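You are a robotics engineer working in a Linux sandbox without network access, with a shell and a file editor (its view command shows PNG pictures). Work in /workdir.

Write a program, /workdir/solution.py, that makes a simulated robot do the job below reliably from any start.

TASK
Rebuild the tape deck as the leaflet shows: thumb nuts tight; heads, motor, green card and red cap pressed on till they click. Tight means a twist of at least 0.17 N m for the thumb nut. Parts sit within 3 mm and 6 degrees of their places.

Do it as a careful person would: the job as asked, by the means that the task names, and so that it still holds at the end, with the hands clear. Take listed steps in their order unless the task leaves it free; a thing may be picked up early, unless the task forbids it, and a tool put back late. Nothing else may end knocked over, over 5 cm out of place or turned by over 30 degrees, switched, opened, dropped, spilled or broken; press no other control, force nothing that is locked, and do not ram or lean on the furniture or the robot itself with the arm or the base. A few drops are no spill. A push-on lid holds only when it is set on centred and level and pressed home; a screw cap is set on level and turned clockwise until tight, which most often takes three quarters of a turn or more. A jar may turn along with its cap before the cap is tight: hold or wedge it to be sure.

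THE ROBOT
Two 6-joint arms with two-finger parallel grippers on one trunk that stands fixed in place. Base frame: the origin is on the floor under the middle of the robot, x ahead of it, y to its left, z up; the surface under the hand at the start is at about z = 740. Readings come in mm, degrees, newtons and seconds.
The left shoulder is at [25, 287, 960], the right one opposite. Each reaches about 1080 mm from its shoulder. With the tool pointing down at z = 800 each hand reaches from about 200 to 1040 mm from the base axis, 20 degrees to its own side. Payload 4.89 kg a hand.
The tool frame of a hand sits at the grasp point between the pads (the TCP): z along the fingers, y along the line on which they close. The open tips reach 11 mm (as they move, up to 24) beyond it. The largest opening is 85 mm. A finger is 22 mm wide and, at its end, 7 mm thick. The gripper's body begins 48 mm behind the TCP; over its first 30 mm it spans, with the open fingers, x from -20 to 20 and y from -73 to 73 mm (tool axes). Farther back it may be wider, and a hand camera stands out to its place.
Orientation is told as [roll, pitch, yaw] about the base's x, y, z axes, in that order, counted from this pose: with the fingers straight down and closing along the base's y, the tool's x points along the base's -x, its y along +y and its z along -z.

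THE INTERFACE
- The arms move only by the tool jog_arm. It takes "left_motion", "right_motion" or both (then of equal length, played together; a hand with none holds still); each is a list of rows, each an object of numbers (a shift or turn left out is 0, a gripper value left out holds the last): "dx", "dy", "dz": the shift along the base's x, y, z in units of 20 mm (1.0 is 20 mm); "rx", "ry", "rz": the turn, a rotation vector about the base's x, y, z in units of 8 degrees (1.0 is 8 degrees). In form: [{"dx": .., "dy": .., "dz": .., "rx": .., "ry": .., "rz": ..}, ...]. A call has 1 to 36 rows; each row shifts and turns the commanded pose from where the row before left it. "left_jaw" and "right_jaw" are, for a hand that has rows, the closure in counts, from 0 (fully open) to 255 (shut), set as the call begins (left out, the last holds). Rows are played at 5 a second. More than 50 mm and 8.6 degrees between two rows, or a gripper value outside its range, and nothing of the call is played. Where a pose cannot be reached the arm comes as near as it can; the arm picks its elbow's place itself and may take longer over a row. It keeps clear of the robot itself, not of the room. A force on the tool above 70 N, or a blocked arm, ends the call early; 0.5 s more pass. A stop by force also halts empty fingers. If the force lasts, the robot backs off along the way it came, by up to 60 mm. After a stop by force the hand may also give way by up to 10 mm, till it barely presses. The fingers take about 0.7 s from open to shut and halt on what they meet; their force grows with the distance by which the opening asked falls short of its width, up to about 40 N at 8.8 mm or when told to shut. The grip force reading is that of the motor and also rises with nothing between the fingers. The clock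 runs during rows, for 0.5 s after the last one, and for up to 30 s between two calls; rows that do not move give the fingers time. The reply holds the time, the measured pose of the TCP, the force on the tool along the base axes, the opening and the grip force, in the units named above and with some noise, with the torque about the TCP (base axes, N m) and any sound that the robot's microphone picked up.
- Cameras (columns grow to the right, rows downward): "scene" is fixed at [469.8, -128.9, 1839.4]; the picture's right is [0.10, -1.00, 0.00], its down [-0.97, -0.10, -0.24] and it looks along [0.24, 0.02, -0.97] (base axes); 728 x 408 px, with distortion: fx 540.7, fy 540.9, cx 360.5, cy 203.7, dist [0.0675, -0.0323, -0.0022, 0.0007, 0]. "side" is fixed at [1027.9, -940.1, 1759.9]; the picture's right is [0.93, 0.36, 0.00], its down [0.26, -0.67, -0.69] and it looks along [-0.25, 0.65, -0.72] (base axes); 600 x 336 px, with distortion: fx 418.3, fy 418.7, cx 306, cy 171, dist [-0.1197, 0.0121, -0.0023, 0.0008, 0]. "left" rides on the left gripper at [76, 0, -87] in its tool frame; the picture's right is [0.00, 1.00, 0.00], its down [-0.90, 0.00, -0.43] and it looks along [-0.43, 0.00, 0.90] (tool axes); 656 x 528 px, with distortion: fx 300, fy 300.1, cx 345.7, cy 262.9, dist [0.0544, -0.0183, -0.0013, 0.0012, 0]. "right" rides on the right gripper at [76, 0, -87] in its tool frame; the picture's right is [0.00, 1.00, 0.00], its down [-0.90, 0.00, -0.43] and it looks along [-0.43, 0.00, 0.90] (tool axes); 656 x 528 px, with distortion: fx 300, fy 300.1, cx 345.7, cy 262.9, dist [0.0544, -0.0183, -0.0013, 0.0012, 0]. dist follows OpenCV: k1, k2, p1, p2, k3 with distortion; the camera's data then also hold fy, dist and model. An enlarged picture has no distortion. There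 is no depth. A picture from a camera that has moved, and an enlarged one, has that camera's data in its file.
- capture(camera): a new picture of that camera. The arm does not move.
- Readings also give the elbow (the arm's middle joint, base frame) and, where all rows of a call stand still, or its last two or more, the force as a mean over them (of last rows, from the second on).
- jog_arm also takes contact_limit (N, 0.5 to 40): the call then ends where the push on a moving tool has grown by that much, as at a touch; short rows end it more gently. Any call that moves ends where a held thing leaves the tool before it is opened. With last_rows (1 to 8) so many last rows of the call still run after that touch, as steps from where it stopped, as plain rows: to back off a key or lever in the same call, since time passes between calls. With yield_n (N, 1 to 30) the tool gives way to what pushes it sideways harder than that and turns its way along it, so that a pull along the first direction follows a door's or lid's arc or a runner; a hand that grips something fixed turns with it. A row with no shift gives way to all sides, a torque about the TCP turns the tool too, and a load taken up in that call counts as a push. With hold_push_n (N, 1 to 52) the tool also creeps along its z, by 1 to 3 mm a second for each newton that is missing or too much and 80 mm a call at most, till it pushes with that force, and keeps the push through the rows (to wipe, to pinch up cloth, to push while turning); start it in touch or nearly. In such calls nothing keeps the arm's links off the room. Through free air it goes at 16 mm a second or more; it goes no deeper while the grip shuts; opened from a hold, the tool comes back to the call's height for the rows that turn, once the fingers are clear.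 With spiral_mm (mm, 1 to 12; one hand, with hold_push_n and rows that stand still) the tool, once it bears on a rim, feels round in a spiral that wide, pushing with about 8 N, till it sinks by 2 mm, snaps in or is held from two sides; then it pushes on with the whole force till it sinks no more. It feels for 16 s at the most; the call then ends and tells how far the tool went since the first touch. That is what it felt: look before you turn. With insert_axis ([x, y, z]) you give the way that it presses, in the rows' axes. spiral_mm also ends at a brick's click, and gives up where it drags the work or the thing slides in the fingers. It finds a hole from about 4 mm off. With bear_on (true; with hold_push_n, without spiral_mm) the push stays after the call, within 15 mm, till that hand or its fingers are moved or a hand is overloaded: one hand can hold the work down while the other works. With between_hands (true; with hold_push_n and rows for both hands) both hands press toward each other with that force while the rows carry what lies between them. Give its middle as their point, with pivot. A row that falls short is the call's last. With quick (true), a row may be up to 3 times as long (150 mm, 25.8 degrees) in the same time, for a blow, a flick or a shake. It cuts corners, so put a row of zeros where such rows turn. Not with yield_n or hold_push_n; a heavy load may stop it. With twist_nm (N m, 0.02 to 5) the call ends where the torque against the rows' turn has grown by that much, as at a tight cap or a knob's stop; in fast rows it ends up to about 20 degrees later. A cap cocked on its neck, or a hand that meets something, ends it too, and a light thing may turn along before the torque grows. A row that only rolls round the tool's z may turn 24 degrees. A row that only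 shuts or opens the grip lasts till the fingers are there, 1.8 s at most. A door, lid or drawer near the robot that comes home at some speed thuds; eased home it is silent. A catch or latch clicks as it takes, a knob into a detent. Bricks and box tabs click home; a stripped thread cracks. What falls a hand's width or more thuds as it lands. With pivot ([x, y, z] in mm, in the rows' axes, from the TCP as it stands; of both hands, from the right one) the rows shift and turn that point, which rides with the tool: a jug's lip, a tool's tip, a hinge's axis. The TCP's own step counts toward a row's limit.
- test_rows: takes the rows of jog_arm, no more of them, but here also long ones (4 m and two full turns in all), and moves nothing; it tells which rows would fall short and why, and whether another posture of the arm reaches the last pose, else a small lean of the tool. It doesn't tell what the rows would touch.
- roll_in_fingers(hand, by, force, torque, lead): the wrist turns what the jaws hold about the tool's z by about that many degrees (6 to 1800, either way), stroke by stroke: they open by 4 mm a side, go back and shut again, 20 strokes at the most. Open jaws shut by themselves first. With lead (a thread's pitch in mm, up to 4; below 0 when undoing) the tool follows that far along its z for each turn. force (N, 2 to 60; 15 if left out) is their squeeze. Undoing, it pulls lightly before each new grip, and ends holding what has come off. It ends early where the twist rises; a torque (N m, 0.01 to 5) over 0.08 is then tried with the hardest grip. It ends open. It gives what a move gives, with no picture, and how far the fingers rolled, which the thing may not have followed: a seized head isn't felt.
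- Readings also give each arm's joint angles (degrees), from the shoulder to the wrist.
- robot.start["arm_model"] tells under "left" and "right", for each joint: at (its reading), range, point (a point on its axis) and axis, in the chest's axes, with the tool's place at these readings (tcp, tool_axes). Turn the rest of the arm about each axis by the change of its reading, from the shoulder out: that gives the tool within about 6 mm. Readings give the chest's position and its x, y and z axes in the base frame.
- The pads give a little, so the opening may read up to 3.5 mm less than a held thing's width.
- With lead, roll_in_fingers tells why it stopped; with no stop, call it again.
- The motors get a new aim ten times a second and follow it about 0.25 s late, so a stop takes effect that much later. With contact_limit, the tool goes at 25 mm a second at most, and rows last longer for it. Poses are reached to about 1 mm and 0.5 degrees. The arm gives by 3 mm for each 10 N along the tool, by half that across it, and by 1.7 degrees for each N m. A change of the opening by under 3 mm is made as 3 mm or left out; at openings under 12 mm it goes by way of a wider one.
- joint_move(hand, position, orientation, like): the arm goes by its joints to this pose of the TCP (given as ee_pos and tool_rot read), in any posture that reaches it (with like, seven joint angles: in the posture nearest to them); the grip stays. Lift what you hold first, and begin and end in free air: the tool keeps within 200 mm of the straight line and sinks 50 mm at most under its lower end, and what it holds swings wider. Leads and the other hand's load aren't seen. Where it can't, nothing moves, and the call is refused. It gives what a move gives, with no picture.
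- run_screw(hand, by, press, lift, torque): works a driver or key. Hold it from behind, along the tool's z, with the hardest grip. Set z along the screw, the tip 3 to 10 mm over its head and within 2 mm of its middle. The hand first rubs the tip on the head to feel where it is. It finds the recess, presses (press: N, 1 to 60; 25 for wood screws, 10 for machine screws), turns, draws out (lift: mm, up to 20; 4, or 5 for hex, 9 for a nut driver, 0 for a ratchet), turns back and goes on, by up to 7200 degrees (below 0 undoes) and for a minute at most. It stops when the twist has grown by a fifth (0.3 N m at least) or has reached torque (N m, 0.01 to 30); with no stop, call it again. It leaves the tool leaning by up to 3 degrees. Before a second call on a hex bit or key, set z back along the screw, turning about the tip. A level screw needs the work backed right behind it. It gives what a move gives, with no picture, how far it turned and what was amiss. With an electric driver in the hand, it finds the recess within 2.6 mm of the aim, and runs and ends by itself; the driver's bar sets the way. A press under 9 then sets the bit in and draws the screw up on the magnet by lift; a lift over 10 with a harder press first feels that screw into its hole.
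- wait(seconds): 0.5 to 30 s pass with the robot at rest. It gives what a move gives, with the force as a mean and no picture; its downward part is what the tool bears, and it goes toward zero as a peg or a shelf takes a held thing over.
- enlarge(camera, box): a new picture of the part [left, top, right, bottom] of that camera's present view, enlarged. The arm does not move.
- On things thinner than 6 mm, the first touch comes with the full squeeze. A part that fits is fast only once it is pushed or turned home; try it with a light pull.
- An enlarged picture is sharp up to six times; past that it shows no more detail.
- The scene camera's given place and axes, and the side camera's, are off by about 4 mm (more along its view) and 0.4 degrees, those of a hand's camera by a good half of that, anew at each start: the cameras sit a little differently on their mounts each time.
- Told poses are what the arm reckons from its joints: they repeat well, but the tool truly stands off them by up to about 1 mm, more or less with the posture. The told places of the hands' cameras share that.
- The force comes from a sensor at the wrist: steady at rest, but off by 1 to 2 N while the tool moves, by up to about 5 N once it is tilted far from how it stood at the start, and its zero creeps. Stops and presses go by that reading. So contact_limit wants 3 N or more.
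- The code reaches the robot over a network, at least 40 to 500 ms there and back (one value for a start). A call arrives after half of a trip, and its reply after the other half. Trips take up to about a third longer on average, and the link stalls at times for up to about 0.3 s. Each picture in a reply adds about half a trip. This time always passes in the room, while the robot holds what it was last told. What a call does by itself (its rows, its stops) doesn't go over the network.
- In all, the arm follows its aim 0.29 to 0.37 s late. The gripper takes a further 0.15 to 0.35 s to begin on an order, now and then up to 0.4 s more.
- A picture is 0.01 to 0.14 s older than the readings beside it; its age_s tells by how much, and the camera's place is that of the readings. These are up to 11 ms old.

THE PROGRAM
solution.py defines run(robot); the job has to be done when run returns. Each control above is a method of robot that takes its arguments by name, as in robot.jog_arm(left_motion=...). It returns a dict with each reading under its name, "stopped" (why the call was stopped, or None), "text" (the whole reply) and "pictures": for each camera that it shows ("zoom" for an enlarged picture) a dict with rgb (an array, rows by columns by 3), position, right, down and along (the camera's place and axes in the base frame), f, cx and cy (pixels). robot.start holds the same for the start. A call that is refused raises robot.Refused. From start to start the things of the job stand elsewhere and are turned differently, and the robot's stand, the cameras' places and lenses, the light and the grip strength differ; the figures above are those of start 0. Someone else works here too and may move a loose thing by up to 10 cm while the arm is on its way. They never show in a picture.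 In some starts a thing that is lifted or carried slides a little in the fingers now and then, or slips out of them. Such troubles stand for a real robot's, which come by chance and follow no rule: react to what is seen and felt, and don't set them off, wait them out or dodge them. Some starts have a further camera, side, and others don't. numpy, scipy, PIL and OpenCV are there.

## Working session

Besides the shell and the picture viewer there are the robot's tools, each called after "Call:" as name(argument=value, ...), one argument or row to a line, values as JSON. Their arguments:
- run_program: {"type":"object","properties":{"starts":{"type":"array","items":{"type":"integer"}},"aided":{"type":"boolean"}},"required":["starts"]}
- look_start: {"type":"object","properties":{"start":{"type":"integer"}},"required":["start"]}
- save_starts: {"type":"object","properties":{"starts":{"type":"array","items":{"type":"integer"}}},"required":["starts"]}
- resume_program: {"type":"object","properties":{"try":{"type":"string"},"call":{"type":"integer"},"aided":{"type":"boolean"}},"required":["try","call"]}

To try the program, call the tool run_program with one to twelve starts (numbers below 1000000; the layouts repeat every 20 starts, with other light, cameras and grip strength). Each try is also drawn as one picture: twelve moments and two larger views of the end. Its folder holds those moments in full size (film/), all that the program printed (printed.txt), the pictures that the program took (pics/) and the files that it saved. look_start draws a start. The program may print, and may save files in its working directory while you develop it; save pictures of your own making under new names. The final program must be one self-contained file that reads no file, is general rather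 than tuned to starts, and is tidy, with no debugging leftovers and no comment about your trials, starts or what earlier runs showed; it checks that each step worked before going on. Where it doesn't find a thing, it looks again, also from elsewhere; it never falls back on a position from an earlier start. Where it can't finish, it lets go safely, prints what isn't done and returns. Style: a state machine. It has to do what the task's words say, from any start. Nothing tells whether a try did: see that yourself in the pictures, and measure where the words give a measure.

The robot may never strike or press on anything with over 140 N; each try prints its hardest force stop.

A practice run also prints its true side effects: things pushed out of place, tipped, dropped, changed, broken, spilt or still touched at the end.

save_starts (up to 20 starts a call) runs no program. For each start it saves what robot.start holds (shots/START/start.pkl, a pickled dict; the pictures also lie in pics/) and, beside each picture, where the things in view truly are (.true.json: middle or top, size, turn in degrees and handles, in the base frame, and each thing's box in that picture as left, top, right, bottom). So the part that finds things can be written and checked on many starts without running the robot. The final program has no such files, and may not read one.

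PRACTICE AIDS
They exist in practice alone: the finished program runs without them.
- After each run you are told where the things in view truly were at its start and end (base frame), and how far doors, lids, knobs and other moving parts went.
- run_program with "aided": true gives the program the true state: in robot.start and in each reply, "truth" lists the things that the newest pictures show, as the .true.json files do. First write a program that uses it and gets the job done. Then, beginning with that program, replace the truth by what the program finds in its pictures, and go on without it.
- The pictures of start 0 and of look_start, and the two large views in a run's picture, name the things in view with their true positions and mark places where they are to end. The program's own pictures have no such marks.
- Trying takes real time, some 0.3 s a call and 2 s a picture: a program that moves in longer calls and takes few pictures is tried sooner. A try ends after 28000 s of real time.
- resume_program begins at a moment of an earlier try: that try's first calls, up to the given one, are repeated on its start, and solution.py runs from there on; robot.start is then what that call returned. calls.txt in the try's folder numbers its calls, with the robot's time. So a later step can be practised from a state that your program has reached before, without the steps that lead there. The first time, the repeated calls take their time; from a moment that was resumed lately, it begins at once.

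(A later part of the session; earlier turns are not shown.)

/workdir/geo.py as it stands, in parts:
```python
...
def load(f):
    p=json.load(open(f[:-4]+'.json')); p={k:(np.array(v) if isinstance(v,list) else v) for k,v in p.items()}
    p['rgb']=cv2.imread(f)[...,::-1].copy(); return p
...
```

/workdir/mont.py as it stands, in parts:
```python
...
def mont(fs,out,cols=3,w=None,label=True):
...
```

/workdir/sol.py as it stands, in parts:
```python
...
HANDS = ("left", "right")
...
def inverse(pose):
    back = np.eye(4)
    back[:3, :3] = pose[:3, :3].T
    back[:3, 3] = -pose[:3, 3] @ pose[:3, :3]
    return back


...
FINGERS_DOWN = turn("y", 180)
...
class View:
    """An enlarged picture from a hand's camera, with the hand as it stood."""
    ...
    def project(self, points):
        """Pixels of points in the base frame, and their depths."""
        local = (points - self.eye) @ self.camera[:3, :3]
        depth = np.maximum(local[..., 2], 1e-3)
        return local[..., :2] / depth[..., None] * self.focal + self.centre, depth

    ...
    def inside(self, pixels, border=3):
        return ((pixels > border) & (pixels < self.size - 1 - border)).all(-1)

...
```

```bash
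cd /workdir && cat src/30_vision.py devlib.py solution.py
```

```text
# ---------------------------------------------------------------- seeing

def fingertip(opening):
    """How far the tips reach beyond the TCP."""
    return float(np.interp(opening, [0, 18, 31, 45, 58, 72, 85],
                           [23.4, 23.2, 22.6, 21.0, 18.7, 14.9, 10.2]))


def gripper_boxes(opening):
    """The fingers, their links and the palm, in the tool's frame."""
    tip, gap = fingertip(opening), opening / 2
    boxes = [(-20, 20, -45, 45, -95, -48)]
    for half, y0, y1, z0, z1 in ((11, gap, gap + 7, tip - 37.5, tip),
                                 (9, gap + 7, gap + 13.5, tip - 40, tip - 5.5),
                                 (19, gap, gap + 34, tip - 62, tip - 38),
                                 (19, min(gap, 20), 76, -95, tip - 62)):
        boxes += [(-half, half, y0, y1, z0, z1), (-half, half, -y1, -y0, z0, z1)]
    return boxes


class View:
    """An enlarged picture from a hand's camera, with the hand as it stood."""

    def __init__(self, picture, tool, mount, opening):
        self.rgb = np.asarray(picture["rgb"], np.float32)
        self.image = cv2.GaussianBlur(np.sqrt(self.rgb + 4), (0, 0), 0.8)
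        self.size = np.array(self.rgb.shape[1::-1])
        self.focal = picture["f"]
        self.centre = np.array([picture["cx"], picture["cy"]])
        self.tool = tool
        self.gripper = Shape(boxes=gripper_boxes(opening), step=20.0)
        self.mount_on(mount)

    def mount_on(self, mount):
        self.camera = self.tool @ mount
        self.eye = self.camera[:3, 3]
        self._responses = {}

    def project(self, points):
        """Pixels of points in the base frame, and their depths."""
        local = (points - self.eye) @ self.camera[:3, :3]
        depth = np.maximum(local[..., 2], 1e-3)
        return local[..., :2] / depth[..., None] * self.focal + self.centre, depth

    def ray(self, pixel):
        return self.camera[:3, :3] @ np.append((pixel - self.centre) / self.focal, 1.0)

    def inside(self, pixels, border=3):
        return ((pixels > border) & (pixels < self.size - 1 - border)).all(-1)

    def unblocked(self, points, others=()):
        """Which points neither the gripper nor the other (shape, pose) pairs hide."""
        free = np.ones(len(points), bool)
        for shape, pose in ((self.gripper, self.tool), *others):
            back = inverse(pose)
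            free &= ~shape.hides(apply(back, points), apply(back, self.eye), 0.6)
        return free

    def edges(self, shape, pose, others=()):
        """The shape's edge points in sight: places, pixels, normals in the picture, depths."""
        points, tangents = shape.edges(apply(inverse(pose), self.eye))
        points, ahead = apply(pose, points), apply(pose, points + 0.1 * tangents)
        pixels, depth = self.project(points)
        along = self.project(ahead)[0] - pixels
        length = np.linalg.norm(along, axis=1) + 1e-9
        keep = self.inside(pixels) & (length * depth > 0.03 * self.focal)
        keep[keep] = self.unblocked(points[keep], others)
        normals = np.c_[-along[:, 1], along[:, 0]] / length[:, None]
        return points[keep], pixels[keep], normals[keep], depth[keep]

    def nearest_edges(self, pixels, normals, reach):
        """Along each normal, the offset and the contrast of the likeliest edge within reach."""
        offsets = np.arange(-reach - 2, reach + 3.0)
        tangents = np.c_[-normals[:, 1], normals[:, 0]]
        profile = 0
        for aside in (-1.5, 0.0, 1.5):
            at = (pixels + aside * tangents)[:, None] + offsets[:, None] * normals[:, None]
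            profile = profile + cv2.remap(self.image, at.astype(np.float32), None, cv2.INTER_LINEAR,
                                          borderMode=cv2.BORDER_REPLICATE) / 3
        slope = np.linalg.norm(profile[:, 2:] - profile[:, :-2], axis=2)
        offsets, inner = offsets[2:-2], slope[:, 1:-1]
        peaks = inner * ((inner >= slope[:, 2:]) & (inner > slope[:, :-2]))
        best = (np.sqrt(peaks) * np.exp(-0.5 * (offsets / (0.6 * reach)) ** 2)).argmax(1)
        row = np.arange(len(best))
        before, top, after = (slope[row, best + i] for i in range(3))
        fine = 0.5 * (before - after) / np.minimum(before - 2 * top + after, -1e-6)
        return offsets[best] + np.clip(fine, -0.5, 0.5), peaks[row, best]

    def responses(self, scale):
        """For eight directions, how much each pixel of the scaled picture looks like an edge."""
        if scale not in self._responses:
            small = cv2.resize(self.image, None, fx=scale, fy=scale, interpolation=cv2.INTER_AREA)
            dx, dy = (cv2.Sobel(small, -1, *order, scale=0.25) for order in ((1, 0), (0, 1)))
            slopes = [np.linalg.norm(dx * np.cos(angle) + dy * np.sin(angle), axis=2)
                      for angle in np.arange(8) * np.pi / 8]
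            clear = [np.maximum(slopes[i] - slopes[(i + 4) % 8] - 0.1, 0) for i in range(8)]
            self._responses[scale] = np.array([cv2.GaussianBlur(c / (c + 0.6), (0, 0), 0.8)
                                               for c in clear])
        return self._responses[scale]


def scan(view, shape, pose, reach, normal=UP, others=(), grain=0.7):
    """Slides the shape over the plane with this normal; returns the best score and its pose."""
    middle = apply(pose, shape.middle)
    centre, depth = view.project(middle)
    scale = min(1.0, float(np.ceil(10 * depth / (view.focal * grain))) / 10)
    _, pixels, normals, _ = view.edges(shape, pose, others)
    if len(pixels) < 12:
        return 0.0, pose
    span = max(1, int(reach * view.focal / depth * scale))
    responses = view.responses(scale)
    columns, rows = np.round((pixels + 0.5) * scale - 0.5).astype(int).T
    sectors = np.round(np.arctan2(normals[:, 1], normals[:, 0]) * 8 / np.pi).astype(int) % 8
    every = max(1, len(pixels) // 160)
    steps = np.arange(-span, span + 1)
    rows = np.clip(rows[::every, None] + steps, 0, responses.shape[1] - 1)
    columns = np.clip(columns[::every, None] + steps, 0, responses.shape[2] - 1)
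    scores = responses[sectors[::every, None, None], rows[:, :, None], columns[:, None]].mean(0)
    row, column = np.unravel_index(scores.argmax(), scores.shape)
    ray = view.ray(centre + np.array([steps[column], steps[row]]) / scale)
    found = view.eye + ray * ((middle - view.eye) @ normal) / (ray @ normal)
    return float(scores.max()), shift(*(found - middle)) @ pose


def edge_equations(view, shape, pose, reach, others):
    """For each edge point that has a match: its place, the direction in which a move shows in
    the picture, how far the match lies that way (mm) and a weight."""
    points, pixels, normals, depth = view.edges(shape, pose, others)
    if not len(points):
        return points, points, depth, depth
    per_mm = view.focal / depth
    offsets, contrast = view.nearest_edges(pixels, normals, max(3, int(reach * np.median(per_mm))))
    inward = -((pixels - view.centre) * normals).sum(1) / view.focal
    directions = np.c_[normals, inward] @ view.camera[:3, :3].T
    return points, directions, offsets / per_mm, np.clip((contrast - 0.2) / 0.6, 0, 1)


def twist_rows(points, directions, frame):
    """How a shift and a turn, along and about the frame's axes, show at the edge points."""
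    arms = np.radians(np.cross(points - frame[:3, 3], directions))
    return np.c_[directions @ frame[:3, :3], arms @ frame[:3, :3]]


def twisted(frame, twist):
    """The move, in the base frame, that a shift and a turn in the given frame amount to."""
    return frame @ placed(spin(twist[3:]), twist[:3]) @ inverse(frame)


def solve_robustly(rows, errors, weights, reach, spread, gone):
    """The step that best meets the edges; spread tells how far from its start each value may go."""
    stiffness = (1.0 / np.maximum(spread, 1e-4)) ** 2
    step = np.zeros(len(stiffness))
    for _ in range(6):
        trust = weights / (1 + ((errors - rows @ step) / (0.3 * reach)) ** 2)
        step = np.linalg.solve(rows.T @ (rows * trust[:, None]) + np.diag(stiffness),
                               rows.T @ (trust * errors) - stiffness * gone)
    return step


def fit(views, shape, pose, spread, axes=np.eye(4), others=(), reaches=(2, 1.4, 1, 0.7, 0.7)):
    """Moves the shape, along and about the given axes, onto the edges in the pictures."""
    gone = np.zeros(6)
    for reach in reaches:
        frame = placed(axes, apply(pose, shape.middle))
        matches = [edge_equations(view, shape, pose, reach, others) for view in views]
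        points, directions, errors, weights = (np.concatenate(part) for part in zip(*matches))
        step = solve_robustly(twist_rows(points, directions, frame), errors, weights, reach,
                              np.array(spread, float), gone)
        gone += step
        pose = twisted(frame, step) @ pose
    return pose


def support(views, shape, pose, others=(), tolerance=0.5):
    """The share of the shape's edges in sight that the pictures bear out."""
    matches = [edge_equations(view, shape, pose, 2 * tolerance, others) for view in views]
    _, _, errors, weights = (np.concatenate(part) for part in zip(*matches))
    return float((weights * (np.abs(errors) < tolerance)).sum() / max(len(errors), 30))


def calibrate(views, mount, deck):
    """Finds how the camera truly sits on the hand, from pictures of the deck from all round."""
    spread = np.array([20, 20, 0.05, 0.02, 0.02, 5, 3, 3, 3, 0.3, 0.3, 0.3])
    gone = np.zeros(12)
    for reach in (5, 4, 3, 2, 1.4, 1, 0.7, 0.7):
        frame, equations = placed(np.eye(4), deck[:3, 3]), []
        for view in views:
            points, directions, errors, weights = edge_equations(view, DECK, deck, reach, ())
            equations.append((np.c_[twist_rows(points, directions, frame),
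                                    -twist_rows(points, directions, view.camera)], errors, weights))
        step = solve_robustly(*(np.concatenate(part) for part in zip(*equations)), reach, spread, gone)
        gone += step
        deck = twisted(frame, step[:6]) @ deck
        mount = mount @ twisted(np.eye(4), step[6:])
        for view in views:
            view.mount_on(mount)
    return mount, deck

import numpy as np, time, pickle, os
from scipy.spatial.transform import Rotation as Rot
R0=np.diag([-1.,1,-1])
def Rz(a): return Rot.from_euler('z',a,degrees=True).as_matrix()
def Ry(a): return Rot.from_euler('y',a,degrees=True).as_matrix()
def tool(yaw,tilt=0): return Rz(yaw)@Ry(tilt)@R0
class Dev:
    def __init__(s,robot):
        s.r=robot; s.last=robot.start; s.n=0
    def pose(s,h):
        return np.array(s.last[h+'_ee_pos']), Rot.from_euler('xyz',s.last[h+'_tool_rot'],degrees=True).as_matrix()@R0
    def jog(s,h,rows,jaw=None,**k):
        if jaw is not None: k[h+'_jaw']=jaw
        s.last=s.r.jog_arm(**{h+'_motion':rows},**k); return s.last
    def go(s,h,p,R=None,step=40,jaw=None,**k):
        p0,Rc=s.pose(h)
        if R is None: R=Rc
        d=np.array(p,float)-p0; w=np.degrees(Rot.from_matrix(R@Rc.T).as_rotvec())
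        n=int(max(1,np.ceil(np.linalg.norm(d)/step),np.ceil(np.linalg.norm(w)/8)))
        row=dict(zip(('dx','dy','dz','rx','ry','rz'),map(float,[*(d/n/20),*(w/n/8)])))
        while n>0:
            r=s.jog(h,[row]*min(n,36),jaw,**k); n-=36
        return r
    def zoom(s,h,P,rad):
        p,R=s.pose(h)
        c=p+R@[76,0,-87]; ax=R@np.array([[0,1,0],[-.902,0,-.431],[-.431,0,.902]]).T
        q=(np.array(P)-c)@ax
        cam=s.r.start['pictures'][h] if 'pictures' in s.r.start and h in s.r.start['pictures'] else dict(f=300,cx=345.7,cy=262.9)
        u=cam['cx']+cam['f']*q[0]/q[2]; v=cam['cy']+cam['f']*q[1]/q[2]; r=cam['f']*rad/q[2]
        box=[max(0,u-r*1.24),max(0,v-r),min(656,u+r*1.24),min(528,v+r)]
        return s.r.enlarge(camera=h,box=[int(b) for b in box])
    def look(s,h,P,dist,yaw,tilt=0,off=0):
        R=tool(yaw,tilt); a=np.radians(25.5-off)
        dirn=R@np.array([-np.sin(a),0,np.cos(a)])
        return s.go(h,np.array(P)-dirn*dist-R@[76,0,-87],R)
def things(r): return r['truth']
import sys; sys.path.insert(0,'/workdir')
from devlib import *
def run(robot):
    D=Dev(robot);th=robot.start['truth'];log=dict(truth=th,survey=[],zoom=[],cal=[],leaf=[])
    c=[t for t in th if t['name']=='deck chassis'][0]['centre']
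    def rec(h,r): 
        p=r['pictures']['zoom'];return (h,D.pose(h),D.last[h+'_opening'],p)
    done=set()
    for h,s in(('left',1),('right',-1)):
        o='right' if h=='left' else 'left'
        D.go(o,[420,-s*650,1080],tool(0))
        for x,y,lean in ((500,330,0),(780,330,0),(790,420,20),(690,40,0),(500,40,0)):
            D.go(h,[x,s*y,1080],tool(0,-lean));r=D.jog(h,[{}])
            for box in([0,0,370,298],[286,0,656,298]): log['survey'].append(rec(h,robot.enlarge(camera=h,box=box)))
            if (x,y)==(690,40) and h=='left': log['leaf'].append(rec(h,robot.enlarge(camera=h,box=[100,130,560,500])))
    pickle.dump(log,open('log.pkl','wb'))
```

```bash
cd /workdir && cat mont.py && python3 -c "
import pickle,numpy as np
from PIL import Image
fs=[]
for s in range(20,30):
    L=pickle.load(open(f'runs/009_start{s}/log.pkl','rb'))
    Image.fromarray(np.asarray(L['leaf'][0][3]['rgb'],np.uint8)).save(f'tmp/leaf{s}.png'); fs.append(f'tmp/leaf{s}.png')
from mont import mont
mont(fs,'tmp/leafs.png',4,480)
L=pickle.load(open('runs/009_start20/log.pkl','rb'))
for t in L['truth']: print(t)
"
```

```text
import sys,cv2,numpy as np,glob
def mont(fs,out,cols=3,w=None,label=True):
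    ims=[cv2.imread(f) if isinstance(f,str) else f for f in fs]
    if w: ims=[cv2.resize(i,(w,int(i.shape[0]*w/i.shape[1])),interpolation=cv2.INTER_AREA if w<i.shape[1] else cv2.INTER_CUBIC) for i in ims]
    H=max(i.shape[0] for i in ims);W=max(i.shape[1] for i in ims)
    rows=(len(ims)+cols-1)//cols
    M=np.zeros((rows*H,cols*W,3),np.uint8)
    for k,i in enumerate(ims):
        y,x=k//cols*H,k%cols*W
        M[y:y+i.shape[0],x:x+i.shape[1]]=i
        if label and isinstance(fs[k],str): cv2.putText(M,fs[k].split('/')[-1][:-4][-22:],(x+3,y+13),0,.45,(0,255,255),1)
    cv2.imwrite(out,M)
if __name__=='__main__':
    mont(sys.argv[4:],sys.argv[1],int(sys.argv[2]),int(sys.argv[3]) or None)
{'name': 'deck chassis', 'centre': [757.0, -58.0, 779.0], 'size': [270.0, 190.0, 78.0], 'yaw': 179.0, 'tilt': 0, 'foot_top_z': [740.0, 818.0]}
{'name': 'dull drum half', 'centre': [862.0, 433.0, 752.0], 'size': [62.0, 62.0, 24.0], 'yaw': 102.0, 'tilt': 0, 'foot_top_z': [740.0, 764.0]}
{'name': 'shiny drum half', 'centre': [850.0, -237.0, 751.0], 'size': [62.0, 62.0, 23.0], 'yaw': 84.0, 'tilt': 0, 'foot_top_z': [740.0, 763.0]}
{'name': 'large cam gear', 'centre': [673.0, 372.0, 749.0], 'size': [52.0, 52.0, 17.0], 'yaw': 135.0, 'tilt': 0, 'foot_top_z': [740.0, 757.0]}
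{'name': 'reel table', 'centre': [872.0, -374.0, 751.0], 'size': [48.0, 48.0, 21.0], 'yaw': 6.0, 'tilt': 0, 'foot_top_z': [740.0, 761.0]}
{'name': 'reel table', 'centre': [963.0, 279.0, 751.0], 'size': [48.0, 48.0, 21.0], 'yaw': -162.0, 'tilt': 0, 'foot_top_z': [740.0, 761.0]}
{'name': 'idler gear', 'centre': [557.0, -418.0, 748.0], 'size': [38.0, 38.0, 16.0], 'yaw': 36.0, 'tilt': 0, 'foot_top_z': [740.0, 756.0]}
{'name': 'small gear', 'centre': [693.0, 141.0, 748.0], 'size': [26.0, 26.0, 16.0], 'yaw': 155.0, 'tilt': 0, 'foot_top_z': [740.0, 756.0]}
{'name': 'guide roller', 'centre': [808.0, -362.0, 750.0], 'size': [13.0, 13.0, 21.0], 'yaw': 68.0, 'tilt': 0, 'foot_top_z': [740.0, 761.0]}
{'name': 'guide roller', 'centre': [868.0, 131.0, 750.0], 'size': [13.0, 13.0, 21.0], 'yaw': -119.0, 'tilt': 0, 'foot_top_z': [740.0, 761.0]}
{'name': 'pinch roller', 'centre': [611.0, -306.0, 751.0], 'size': [17.0, 17.0, 22.0], 'yaw': 43.0, 'tilt': 0, 'foot_top_z': [740.0, 762.0]}
{'name': 'bridge bar', 'centre': [554.0, -32.0, 744.0], 'size': [260.0, 18.0, 9.0], 'yaw': 81.0, 'tilt': 0, 'foot_top_z': [740.0, 749.0]}
{'name': 'roller cap', 'centre': [679.0, 79.0, 745.0], 'size': [13.0, 13.0, 10.0], 'yaw': -112.0, 'tilt': 0, 'foot_top_z': [740.0, 751.0]}
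{'name': 'loading motor', 'centre': [645.0, -201.0, 752.0], 'size': [24.0, 24.0, 33.0], 'yaw': -21.0, 'tilt': 90, 'foot_top_z': [740.0, 764.0]}
{'name': 'erase head', 'centre': [613.0, 199.0, 747.0], 'size': [14.0, 16.0, 25.0], 'yaw': 112.0, 'tilt': 90, 'foot_top_z': [740.0, 754.0]}
{'name': 'audio head', 'centre': [766.0, -332.0, 748.0], 'size': [22.0, 16.0, 25.0], 'yaw': 16.0, 'tilt': 90, 'foot_top_z': [740.0, 756.0]}
```

View /workdir/tmp/leafs.png

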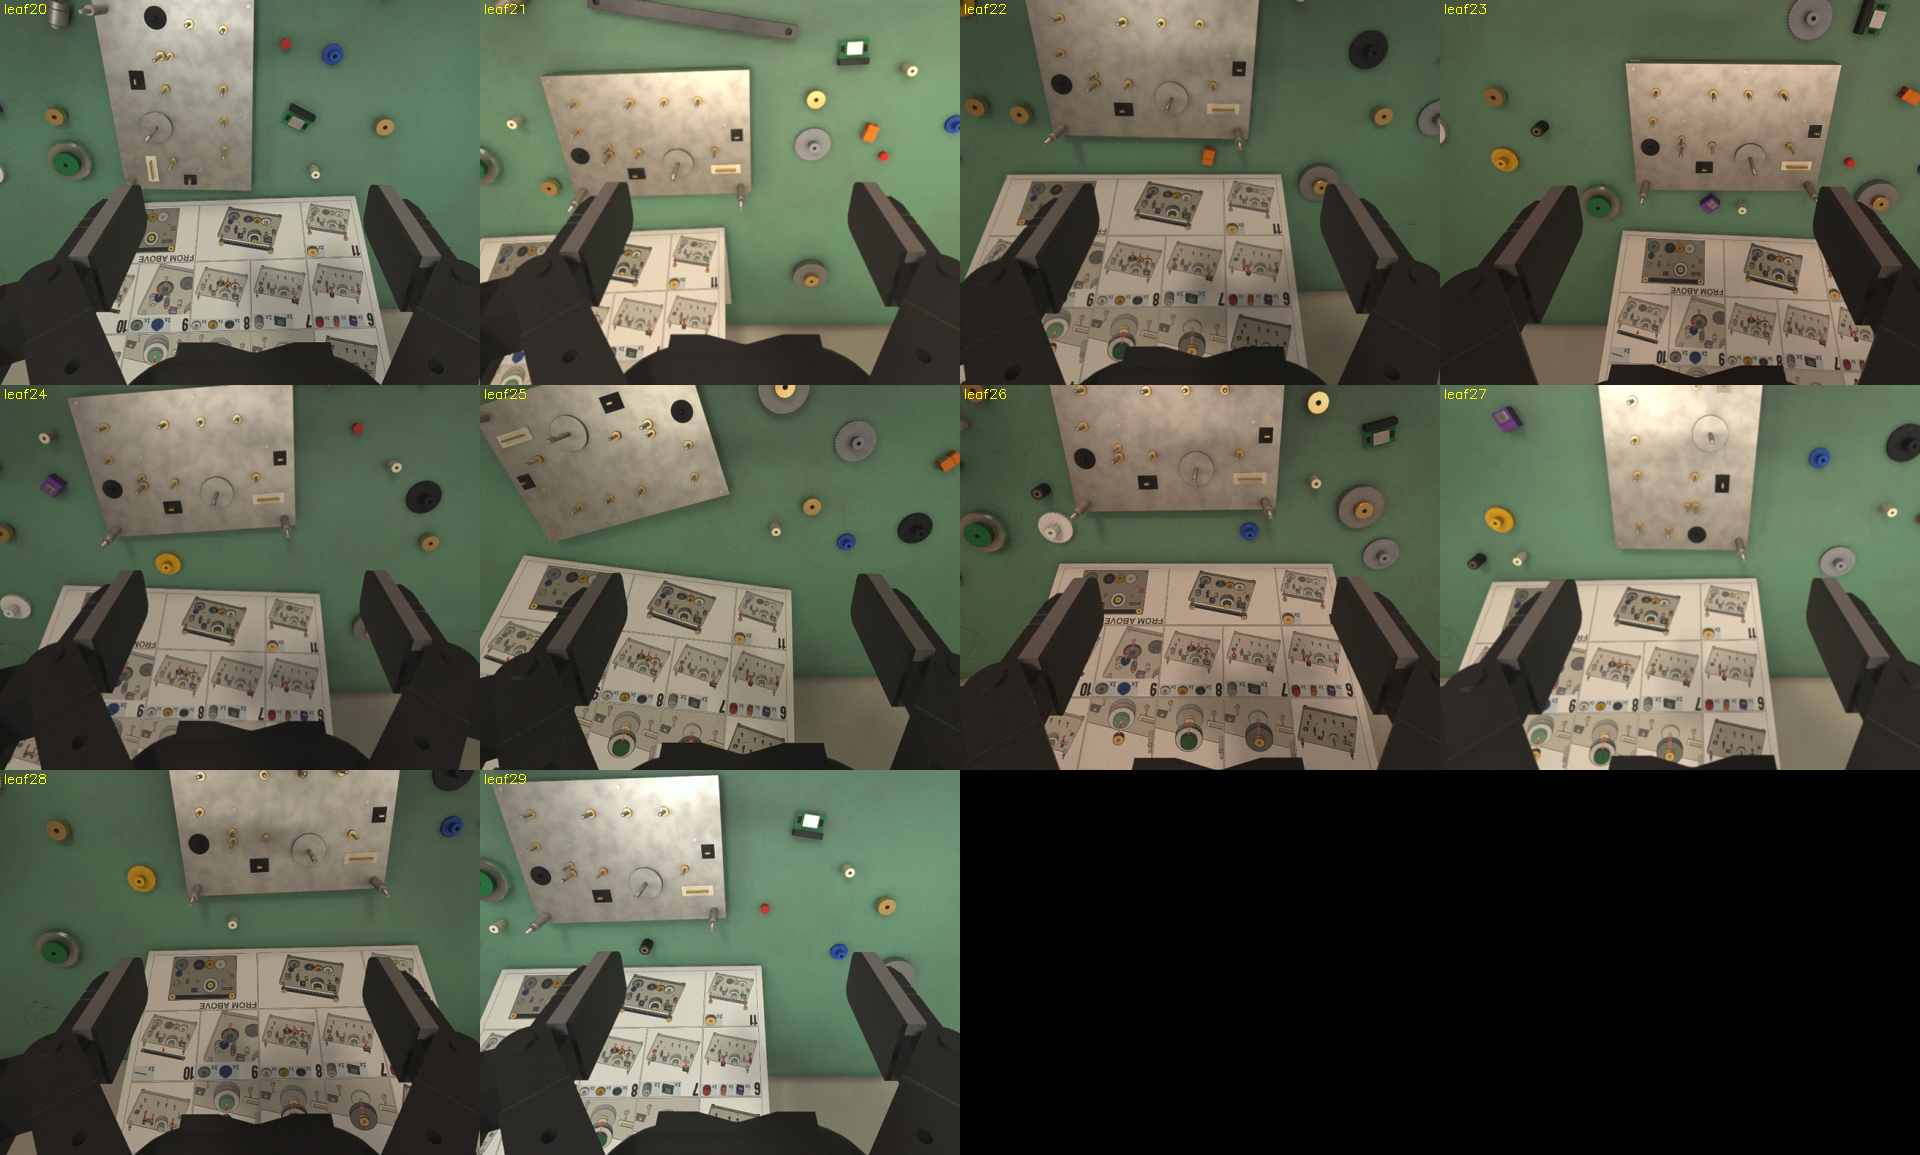

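```bash
cd /workdir && python3 -c "
import cv2,numpy as np
from mont import mont
crops={20:(230,250,430,390),21:(0,310,330,440),22:(220,235,420,350),23:(260,310,560,420),24:(220,270,420,380),25:(80,230,380,350),26:(140,240,450,350),27:(220,260,420,360),28:(190,235,500,340),29:(40,265,350,360)}
ims=[]
for s,(a,b,c,d) in crops.items():
    im=cv2.imread(f'tmp/leaf{s}.png')[b:d,a:c]
    im=cv2.resize(im,None,fx=3,fy=3,interpolation=cv2.INTER_CUBIC)[::-1,::-1]
    ims.append(np.ascontiguousarray(im))
mont(ims,'tmp/leafs.png',2)
"
```

```text
(no output)
```

View /workdir/tmp/leafs.png

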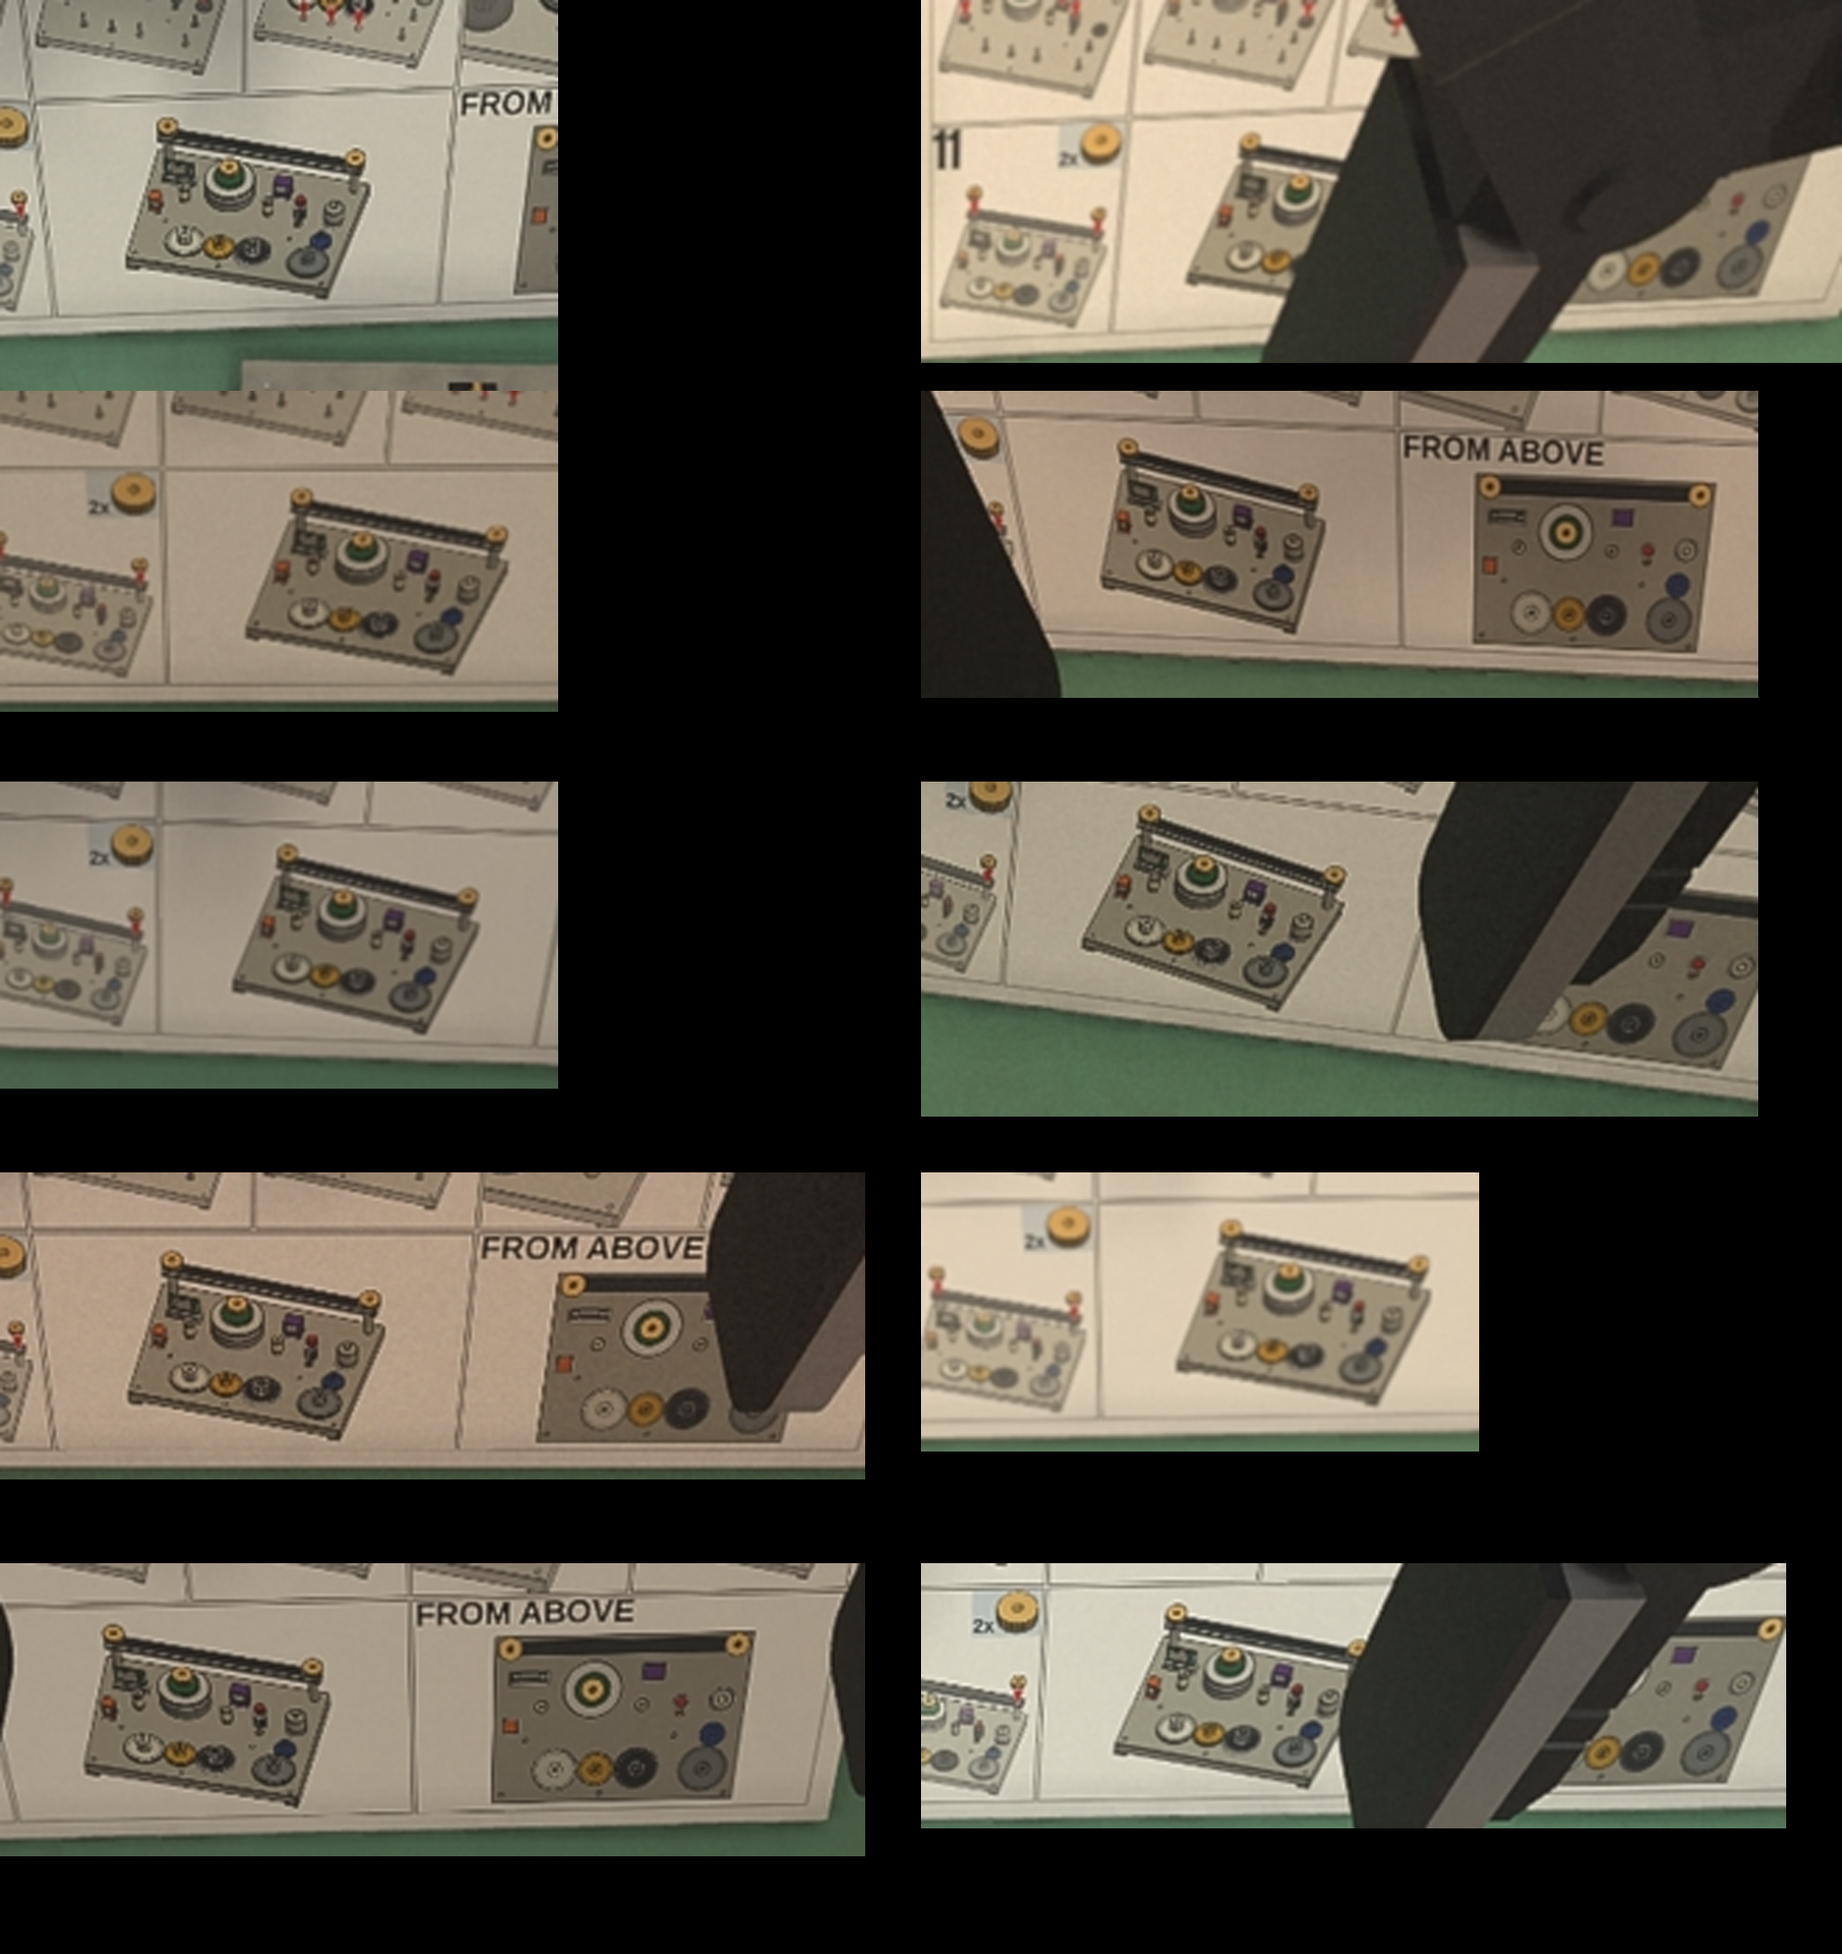

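```bash
cd /workdir && cat > tmp/m.py <<'E'
import pickle,numpy as np,sys
sys.path.insert(0,'/workdir')
from sol import *
np.set_printoptions(precision=2,suppress=True,linewidth=200)
for s in range(20):
    S=pickle.load(open(f'shots/{s}/start.pkl','rb'))
    out=[]
    for h in HANDS:
        T=np.eye(4);T[:3,:3]=Rotation.from_euler('xyz',S[h+'_tool_rot'],degrees=True).as_matrix()@FINGERS_DOWN[:3,:3];T[:3,3]=S[h+'_ee_pos']
        p=S['pictures'][h];C=np.eye(4);C[:3,:3]=np.array([p['right'],p['down'],p['along']]).T;C[:3,3]=p['position']
        M=inverse(T)@C
        out.append((M[:3,3],round(np.degrees(np.arctan2(-M[0,2],M[2,2])),2),round(p['f'],1),round(p['cx'],1),round(p['cy'],1),p['rgb'].shape[:2],np.array(S[h+'_ee_pos'])))
    print(s,*out[0],'|',*out[1],np.array(S['chest position']))
print(S.keys()); print(S['pictures']['left'].keys()); print(S['arm_model']['left']);print(S['text'])
E
python3 tmp/m.py
```

```text
0 [ 75.95   0.2  -86.83] 25.42 300.0 345.7 262.9 (528, 656) [ 539.6  153.9 1037.4] | [ 75.25   1.32 -86.33] 25.51 300.0 345.7 262.9 (528, 656) [ 574.2 -375.1 1066.7] [ -0.   -0.  959.9]
1 [ 75.8   0.2 -87. ] 25.49 300.0 345.7 262.9 (528, 656) [ 540.7  147.7 1083.6] | [ 75.5   0.9 -85.9] 25.47 300.0 345.7 262.9 (528, 656) [ 547.3 -271.7 1078.8] [  0.1  -0.2 959.8]
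2 [ 75.7  -0.4 -87. ] 25.5 300.0 345.7 262.9 (528, 656) [ 616.6  222.6 1079.2] | [ 77.    0.3 -86.5] 25.54 300.0 345.7 262.9 (528, 656) [ 573.4 -207.8 1036.8] [  0.1   0.  959.9]
3 [ 75.9  -0.1 -86.9] 25.6 300.0 345.7 262.9 (528, 656) [ 594.3  302.4 1059.5] | [ 76.5   0.9 -86.2] 25.56 300.0 345.7 262.9 (528, 656) [ 538.1 -157.  1088.4] [  0.    0.1 960. ]
4 [ 75.5  -0.1 -86.7] 25.46 300.0 345.7 262.9 (528, 656) [ 543.   139.7 1039.4] | [ 76.25  -1.15 -86.23] 25.46 300.0 345.7 262.9 (528, 656) [ 606.8 -263.3 1004.8] [  0.    0.1 960.1]
5 [ 75.55   0.   -86.63] 25.48 300.0 345.7 262.9 (528, 656) [ 550.9  108.  1063.2] | [ 75.95  -1.1  -86.23] 25.46 300.0 345.7 262.9 (528, 656) [ 602.7 -520.3 1068.8] [ -0.    0.1 960.1]
6 [ 75.45  -0.27 -86.87] 25.52 300.0 345.7 262.9 (528, 656) [ 675.4  285.9 1046.5] | [ 76.4  -1.  -86.5] 25.44 300.0 345.7 262.9 (528, 656) [ 652.4 -241.7 1006.2] [ -0.1   0.1 960. ]
7 [ 75.5   0.3 -86.8] 25.44 300.0 345.7 262.9 (528, 656) [ 679.5  273.2 1026.6] | [ 74.8  -0.4 -86.3] 25.46 300.0 345.7 262.9 (528, 656) [ 529.4 -184.6 1089.5] [ -0.1  -0.  960.1]
8 [ 75.65   0.35 -86.67] 25.57 300.0 345.7 262.9 (528, 656) [ 665.   357.4 1073.3] | [ 74.9  -0.1 -86.3] 25.56 300.0 345.7 262.9 (528, 656) [ 544.4 -133.4 1090.1] [ -0.1  -0.1 959.9]
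9 [ 76.    0.3 -86.7] 25.47 300.0 345.7 262.9 (528, 656) [ 675.5  231.4 1024.7] | [ 75.05   0.88 -86.33] 25.46 300.0 345.7 262.9 (528, 656) [ 605.8 -388.5 1034.4] [ -0.   0. 960.]
10 [ 75.8    0.35 -87.  ] 25.5 300.0 345.7 262.9 (528, 656) [549.5 113.3 992.7] | [ 74.9   0.8 -86.6] 25.46 300.0 345.7 262.9 (528, 656) [ 514.6 -298.8 1066.7] [  0.    0.1 960. ]
11 [ 75.8   0.3 -87.1] 25.49 300.0 345.7 262.9 (528, 656) [ 696.   273.6 1041.5] | [ 75.05   1.2  -86.24] 25.46 300.0 345.7 262.9 (528, 656) [ 605.5 -236.3 1096.2] [  0.   0. 960.]
12 [ 76.05  -0.3  -86.77] 25.46 300.0 345.7 262.9 (528, 656) [ 492.1  267.1 1074.1] | [ 76.55   0.03 -86.33] 25.42 300.0 345.7 262.9 (528, 656) [ 617.5 -109.2 1061.5] [  0.1  -0.1 959.8]
13 [ 75.5   -0.17 -87.1 ] 25.43 300.0 345.7 262.9 (528, 656) [ 596.8  173.7 1041.7] | [ 76.2  -0.7 -86.4] 25.45 300.0 345.7 262.9 (528, 656) [ 531.3 -357.3 1024.8] [  0.2  -0.  960. ]
14 [ 75.3   0.4 -86.8] 25.46 300.0 345.7 262.9 (528, 656) [ 548.7  112.8 1043.1] | [ 75.5  -0.7 -86.9] 25.46 300.0 345.7 262.9 (528, 656) [ 532.1 -276.4 1090.1] [ -0.1  -0.2 960.1]
15 [ 75.5   -0.43 -86.9 ] 25.55 300.0 345.7 262.9 (528, 656) [ 626.9  151.  1040.4] | [ 75.95  -0.53 -86.43] 25.5 300.0 345.7 262.9 (528, 656) [ 653.6 -463.1 1050.3] [  0.1  -0.1 960.1]
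16 [ 75.5   0.1 -86.8] 25.54 300.0 345.7 262.9 (528, 656) [ 549.2  113.3 1066.9] | [ 74.55  -0.   -86.33] 25.45 300.0 345.7 262.9 (528, 656) [ 682.1 -370.6 1063.9] [ -0.2   0.1 960.1]
17 [ 75.45   0.2  -86.83] 25.44 300.0 345.7 262.9 (528, 656) [ 549.3  241.  1047.2] | [ 75.25  -0.9  -86.27] 25.47 300.0 345.7 262.9 (528, 656) [ 647.7 -319.  1072.4] [  0.1   0.1 960. ]
18 [ 76.15   0.07 -86.57] 25.45 300.0 345.7 262.9 (528, 656) [ 615.3  179.6 1079.2] | [ 75.95   1.2  -86.34] 25.39 300.0 345.7 262.9 (528, 656) [ 676.4 -353.7 1030.4] [  0.   0. 960.]
19 [ 76.   0. -87.] 25.37 300.0 345.7 262.9 (528, 656) [ 475.7  296.7 1086.3] | [ 75.8   1.4 -86.3] 25.4 300.0 345.7 262.9 (528, 656) [ 618.9 -197.9 1079.1] [  0.2  -0.1 960. ]
dict_keys(['stopped', 'text', 'time_s', 'left_ee_pos', 'left_tool_rot', 'left_wrist_force', 'left_moment', 'left_opening', 'left_grip_force', 'left_joint angles', 'left_elbow', 'right_ee_pos', 'right_tool_rot', 'right_wrist_force', 'right_moment', 'right_opening', 'right_grip_force', 'right_joint angles', 'right_elbow', 'chest position', 'chest axes', 'pictures', 'arm_model'])
dict_keys(['position', 'right', 'down', 'along', 'f', 'cx', 'cy', 'fy', 'dist', 'model', 'age_s', 'rgb'])
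{'at': [-1.49, -10.35, 0.0, 107.62, 97.23, 89.97, -1.48], 'range': [[-170.0, 170.0], [-95.0, 112.0], [0.0, 0.0], [2.0, 164.0], [-66.0, 273.0], [-170.0, 170.0], [-175.0, 175.0]], 'point': [[60.0, 420.0, 0.0], [63.6, 282.0, 0.0], [63.6, 282.0, 0.0], [-16.1, 411.0, 418.1], [372.6, 421.1, 368.5], [375.9, 294.1, 368.5], [475.8, 296.7, 268.4]], 'axis': [[0.0, 0.0, -1.0], [-0.0259, 0.9997, 0.0], [0.0, 0.0, 0.0], [-0.0259, 0.9997, 0.0], [0.0259, -0.9997, 0.0], [0.9997, 0.0259, -0.0008], [0.0007, 0.0005, 1.0]], 'slides': [False, False, False, False, False, False, False], 'tcp': [475.7, 296.6, 126.3], 'tool_axes': [[-1.0, -0.0001, 0.0007], [-0.0001, 1.0, -0.0005], [-0.0007, -0.0005, -1.0]]}
time_s: 0.0
left_ee_pos: [475.7, 296.7, 1086.3]
left_tool_rot: [0.0, 0.0, 0.0]
left_wrist_force: [0.0, 0.0, 0.0]
left_moment: [0.0, 0.0, 0.0]
left_opening: 85.3
left_grip_force: 0.2
left_joint angles: [-1.5, -10.3, 0.0, 107.6, 97.2, 90.0, -1.5]
left_elbow: [-16.0, 411.0, 1377.9]
right_ee_pos: [618.9, -197.9, 1079.1]
right_tool_rot: [0.0, 0.0, 0.0]
right_wrist_force: [0.0, 0.0, 0.0]
right_moment: [0.0, 0.0, 0.0]
right_opening: 85.3
right_grip_force: 0.2
right_joint angles: [8.8, 13.3, 0.0, 84.4, 97.7, 90.0, 8.8]
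right_elbow: [155.9, -397.9, 1374.2]
chest position: [0.2, -0.1, 960.0]
chest axes: [[1.0, -0.0002, 0.0], [0.0002, 1.0, 0.0], [0.0, 0.0, 1.0]]
```

```bash
cd /workdir && cat > tmp/mos.py <<'E'
import pickle,numpy as np,sys
sys.path.insert(0,'/workdir')
from sol import *
from mont import mont
M=np.eye(4);a=np.radians(25.47);M[:3,:3]=np.array([[0,1,0],[-np.cos(a),0,-np.sin(a)],[-np.sin(a),0,np.cos(a)]]).T;M[:3,3]=[76,0,-87]
def views(s):
    L=pickle.load(open(f'/workdir/runs/009_start{s}/log.pkl','rb'));V=[]
    for h,(p,R),o,pic in L['survey']:
        T=np.eye(4);T[:3,:3]=R;T[:3,3]=p;v=View(pic,T,M,o);v.hand=h;V.append(v)
    return V,L['truth']
if __name__=='__main__':
  ims=[]
  for s in map(int,sys.argv[1:]):
    V,th=views(s)
    xs=np.arange(1250,250,-2.);ys=np.arange(750,-750,-2.)
    X,Y=np.meshgrid(xs,ys,indexing='ij');P=np.stack([X,Y,X*0+745],-1)
    best=np.full(X.shape,9.);out=np.zeros(X.shape+(3,),np.float32)
    for v in V:
        px,d=v.project(P);ok=v.inside(px)
        c=np.hypot(X-v.eye[0],Y-v.eye[1])/(v.eye[2]-740)
        ok&=c<best;best[ok]=c[ok]
        im=cv2.remap(v.rgb,px.astype(np.float32),None,cv2.INTER_LINEAR);out[ok]=im[ok]
    ims.append(out[...,::-1].astype(np.uint8))
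  mont(ims,'/workdir/tmp/mos.png',2)
E
python3 tmp/mos.py 20 21 23 24 25 27
```

```text
(no output)
```

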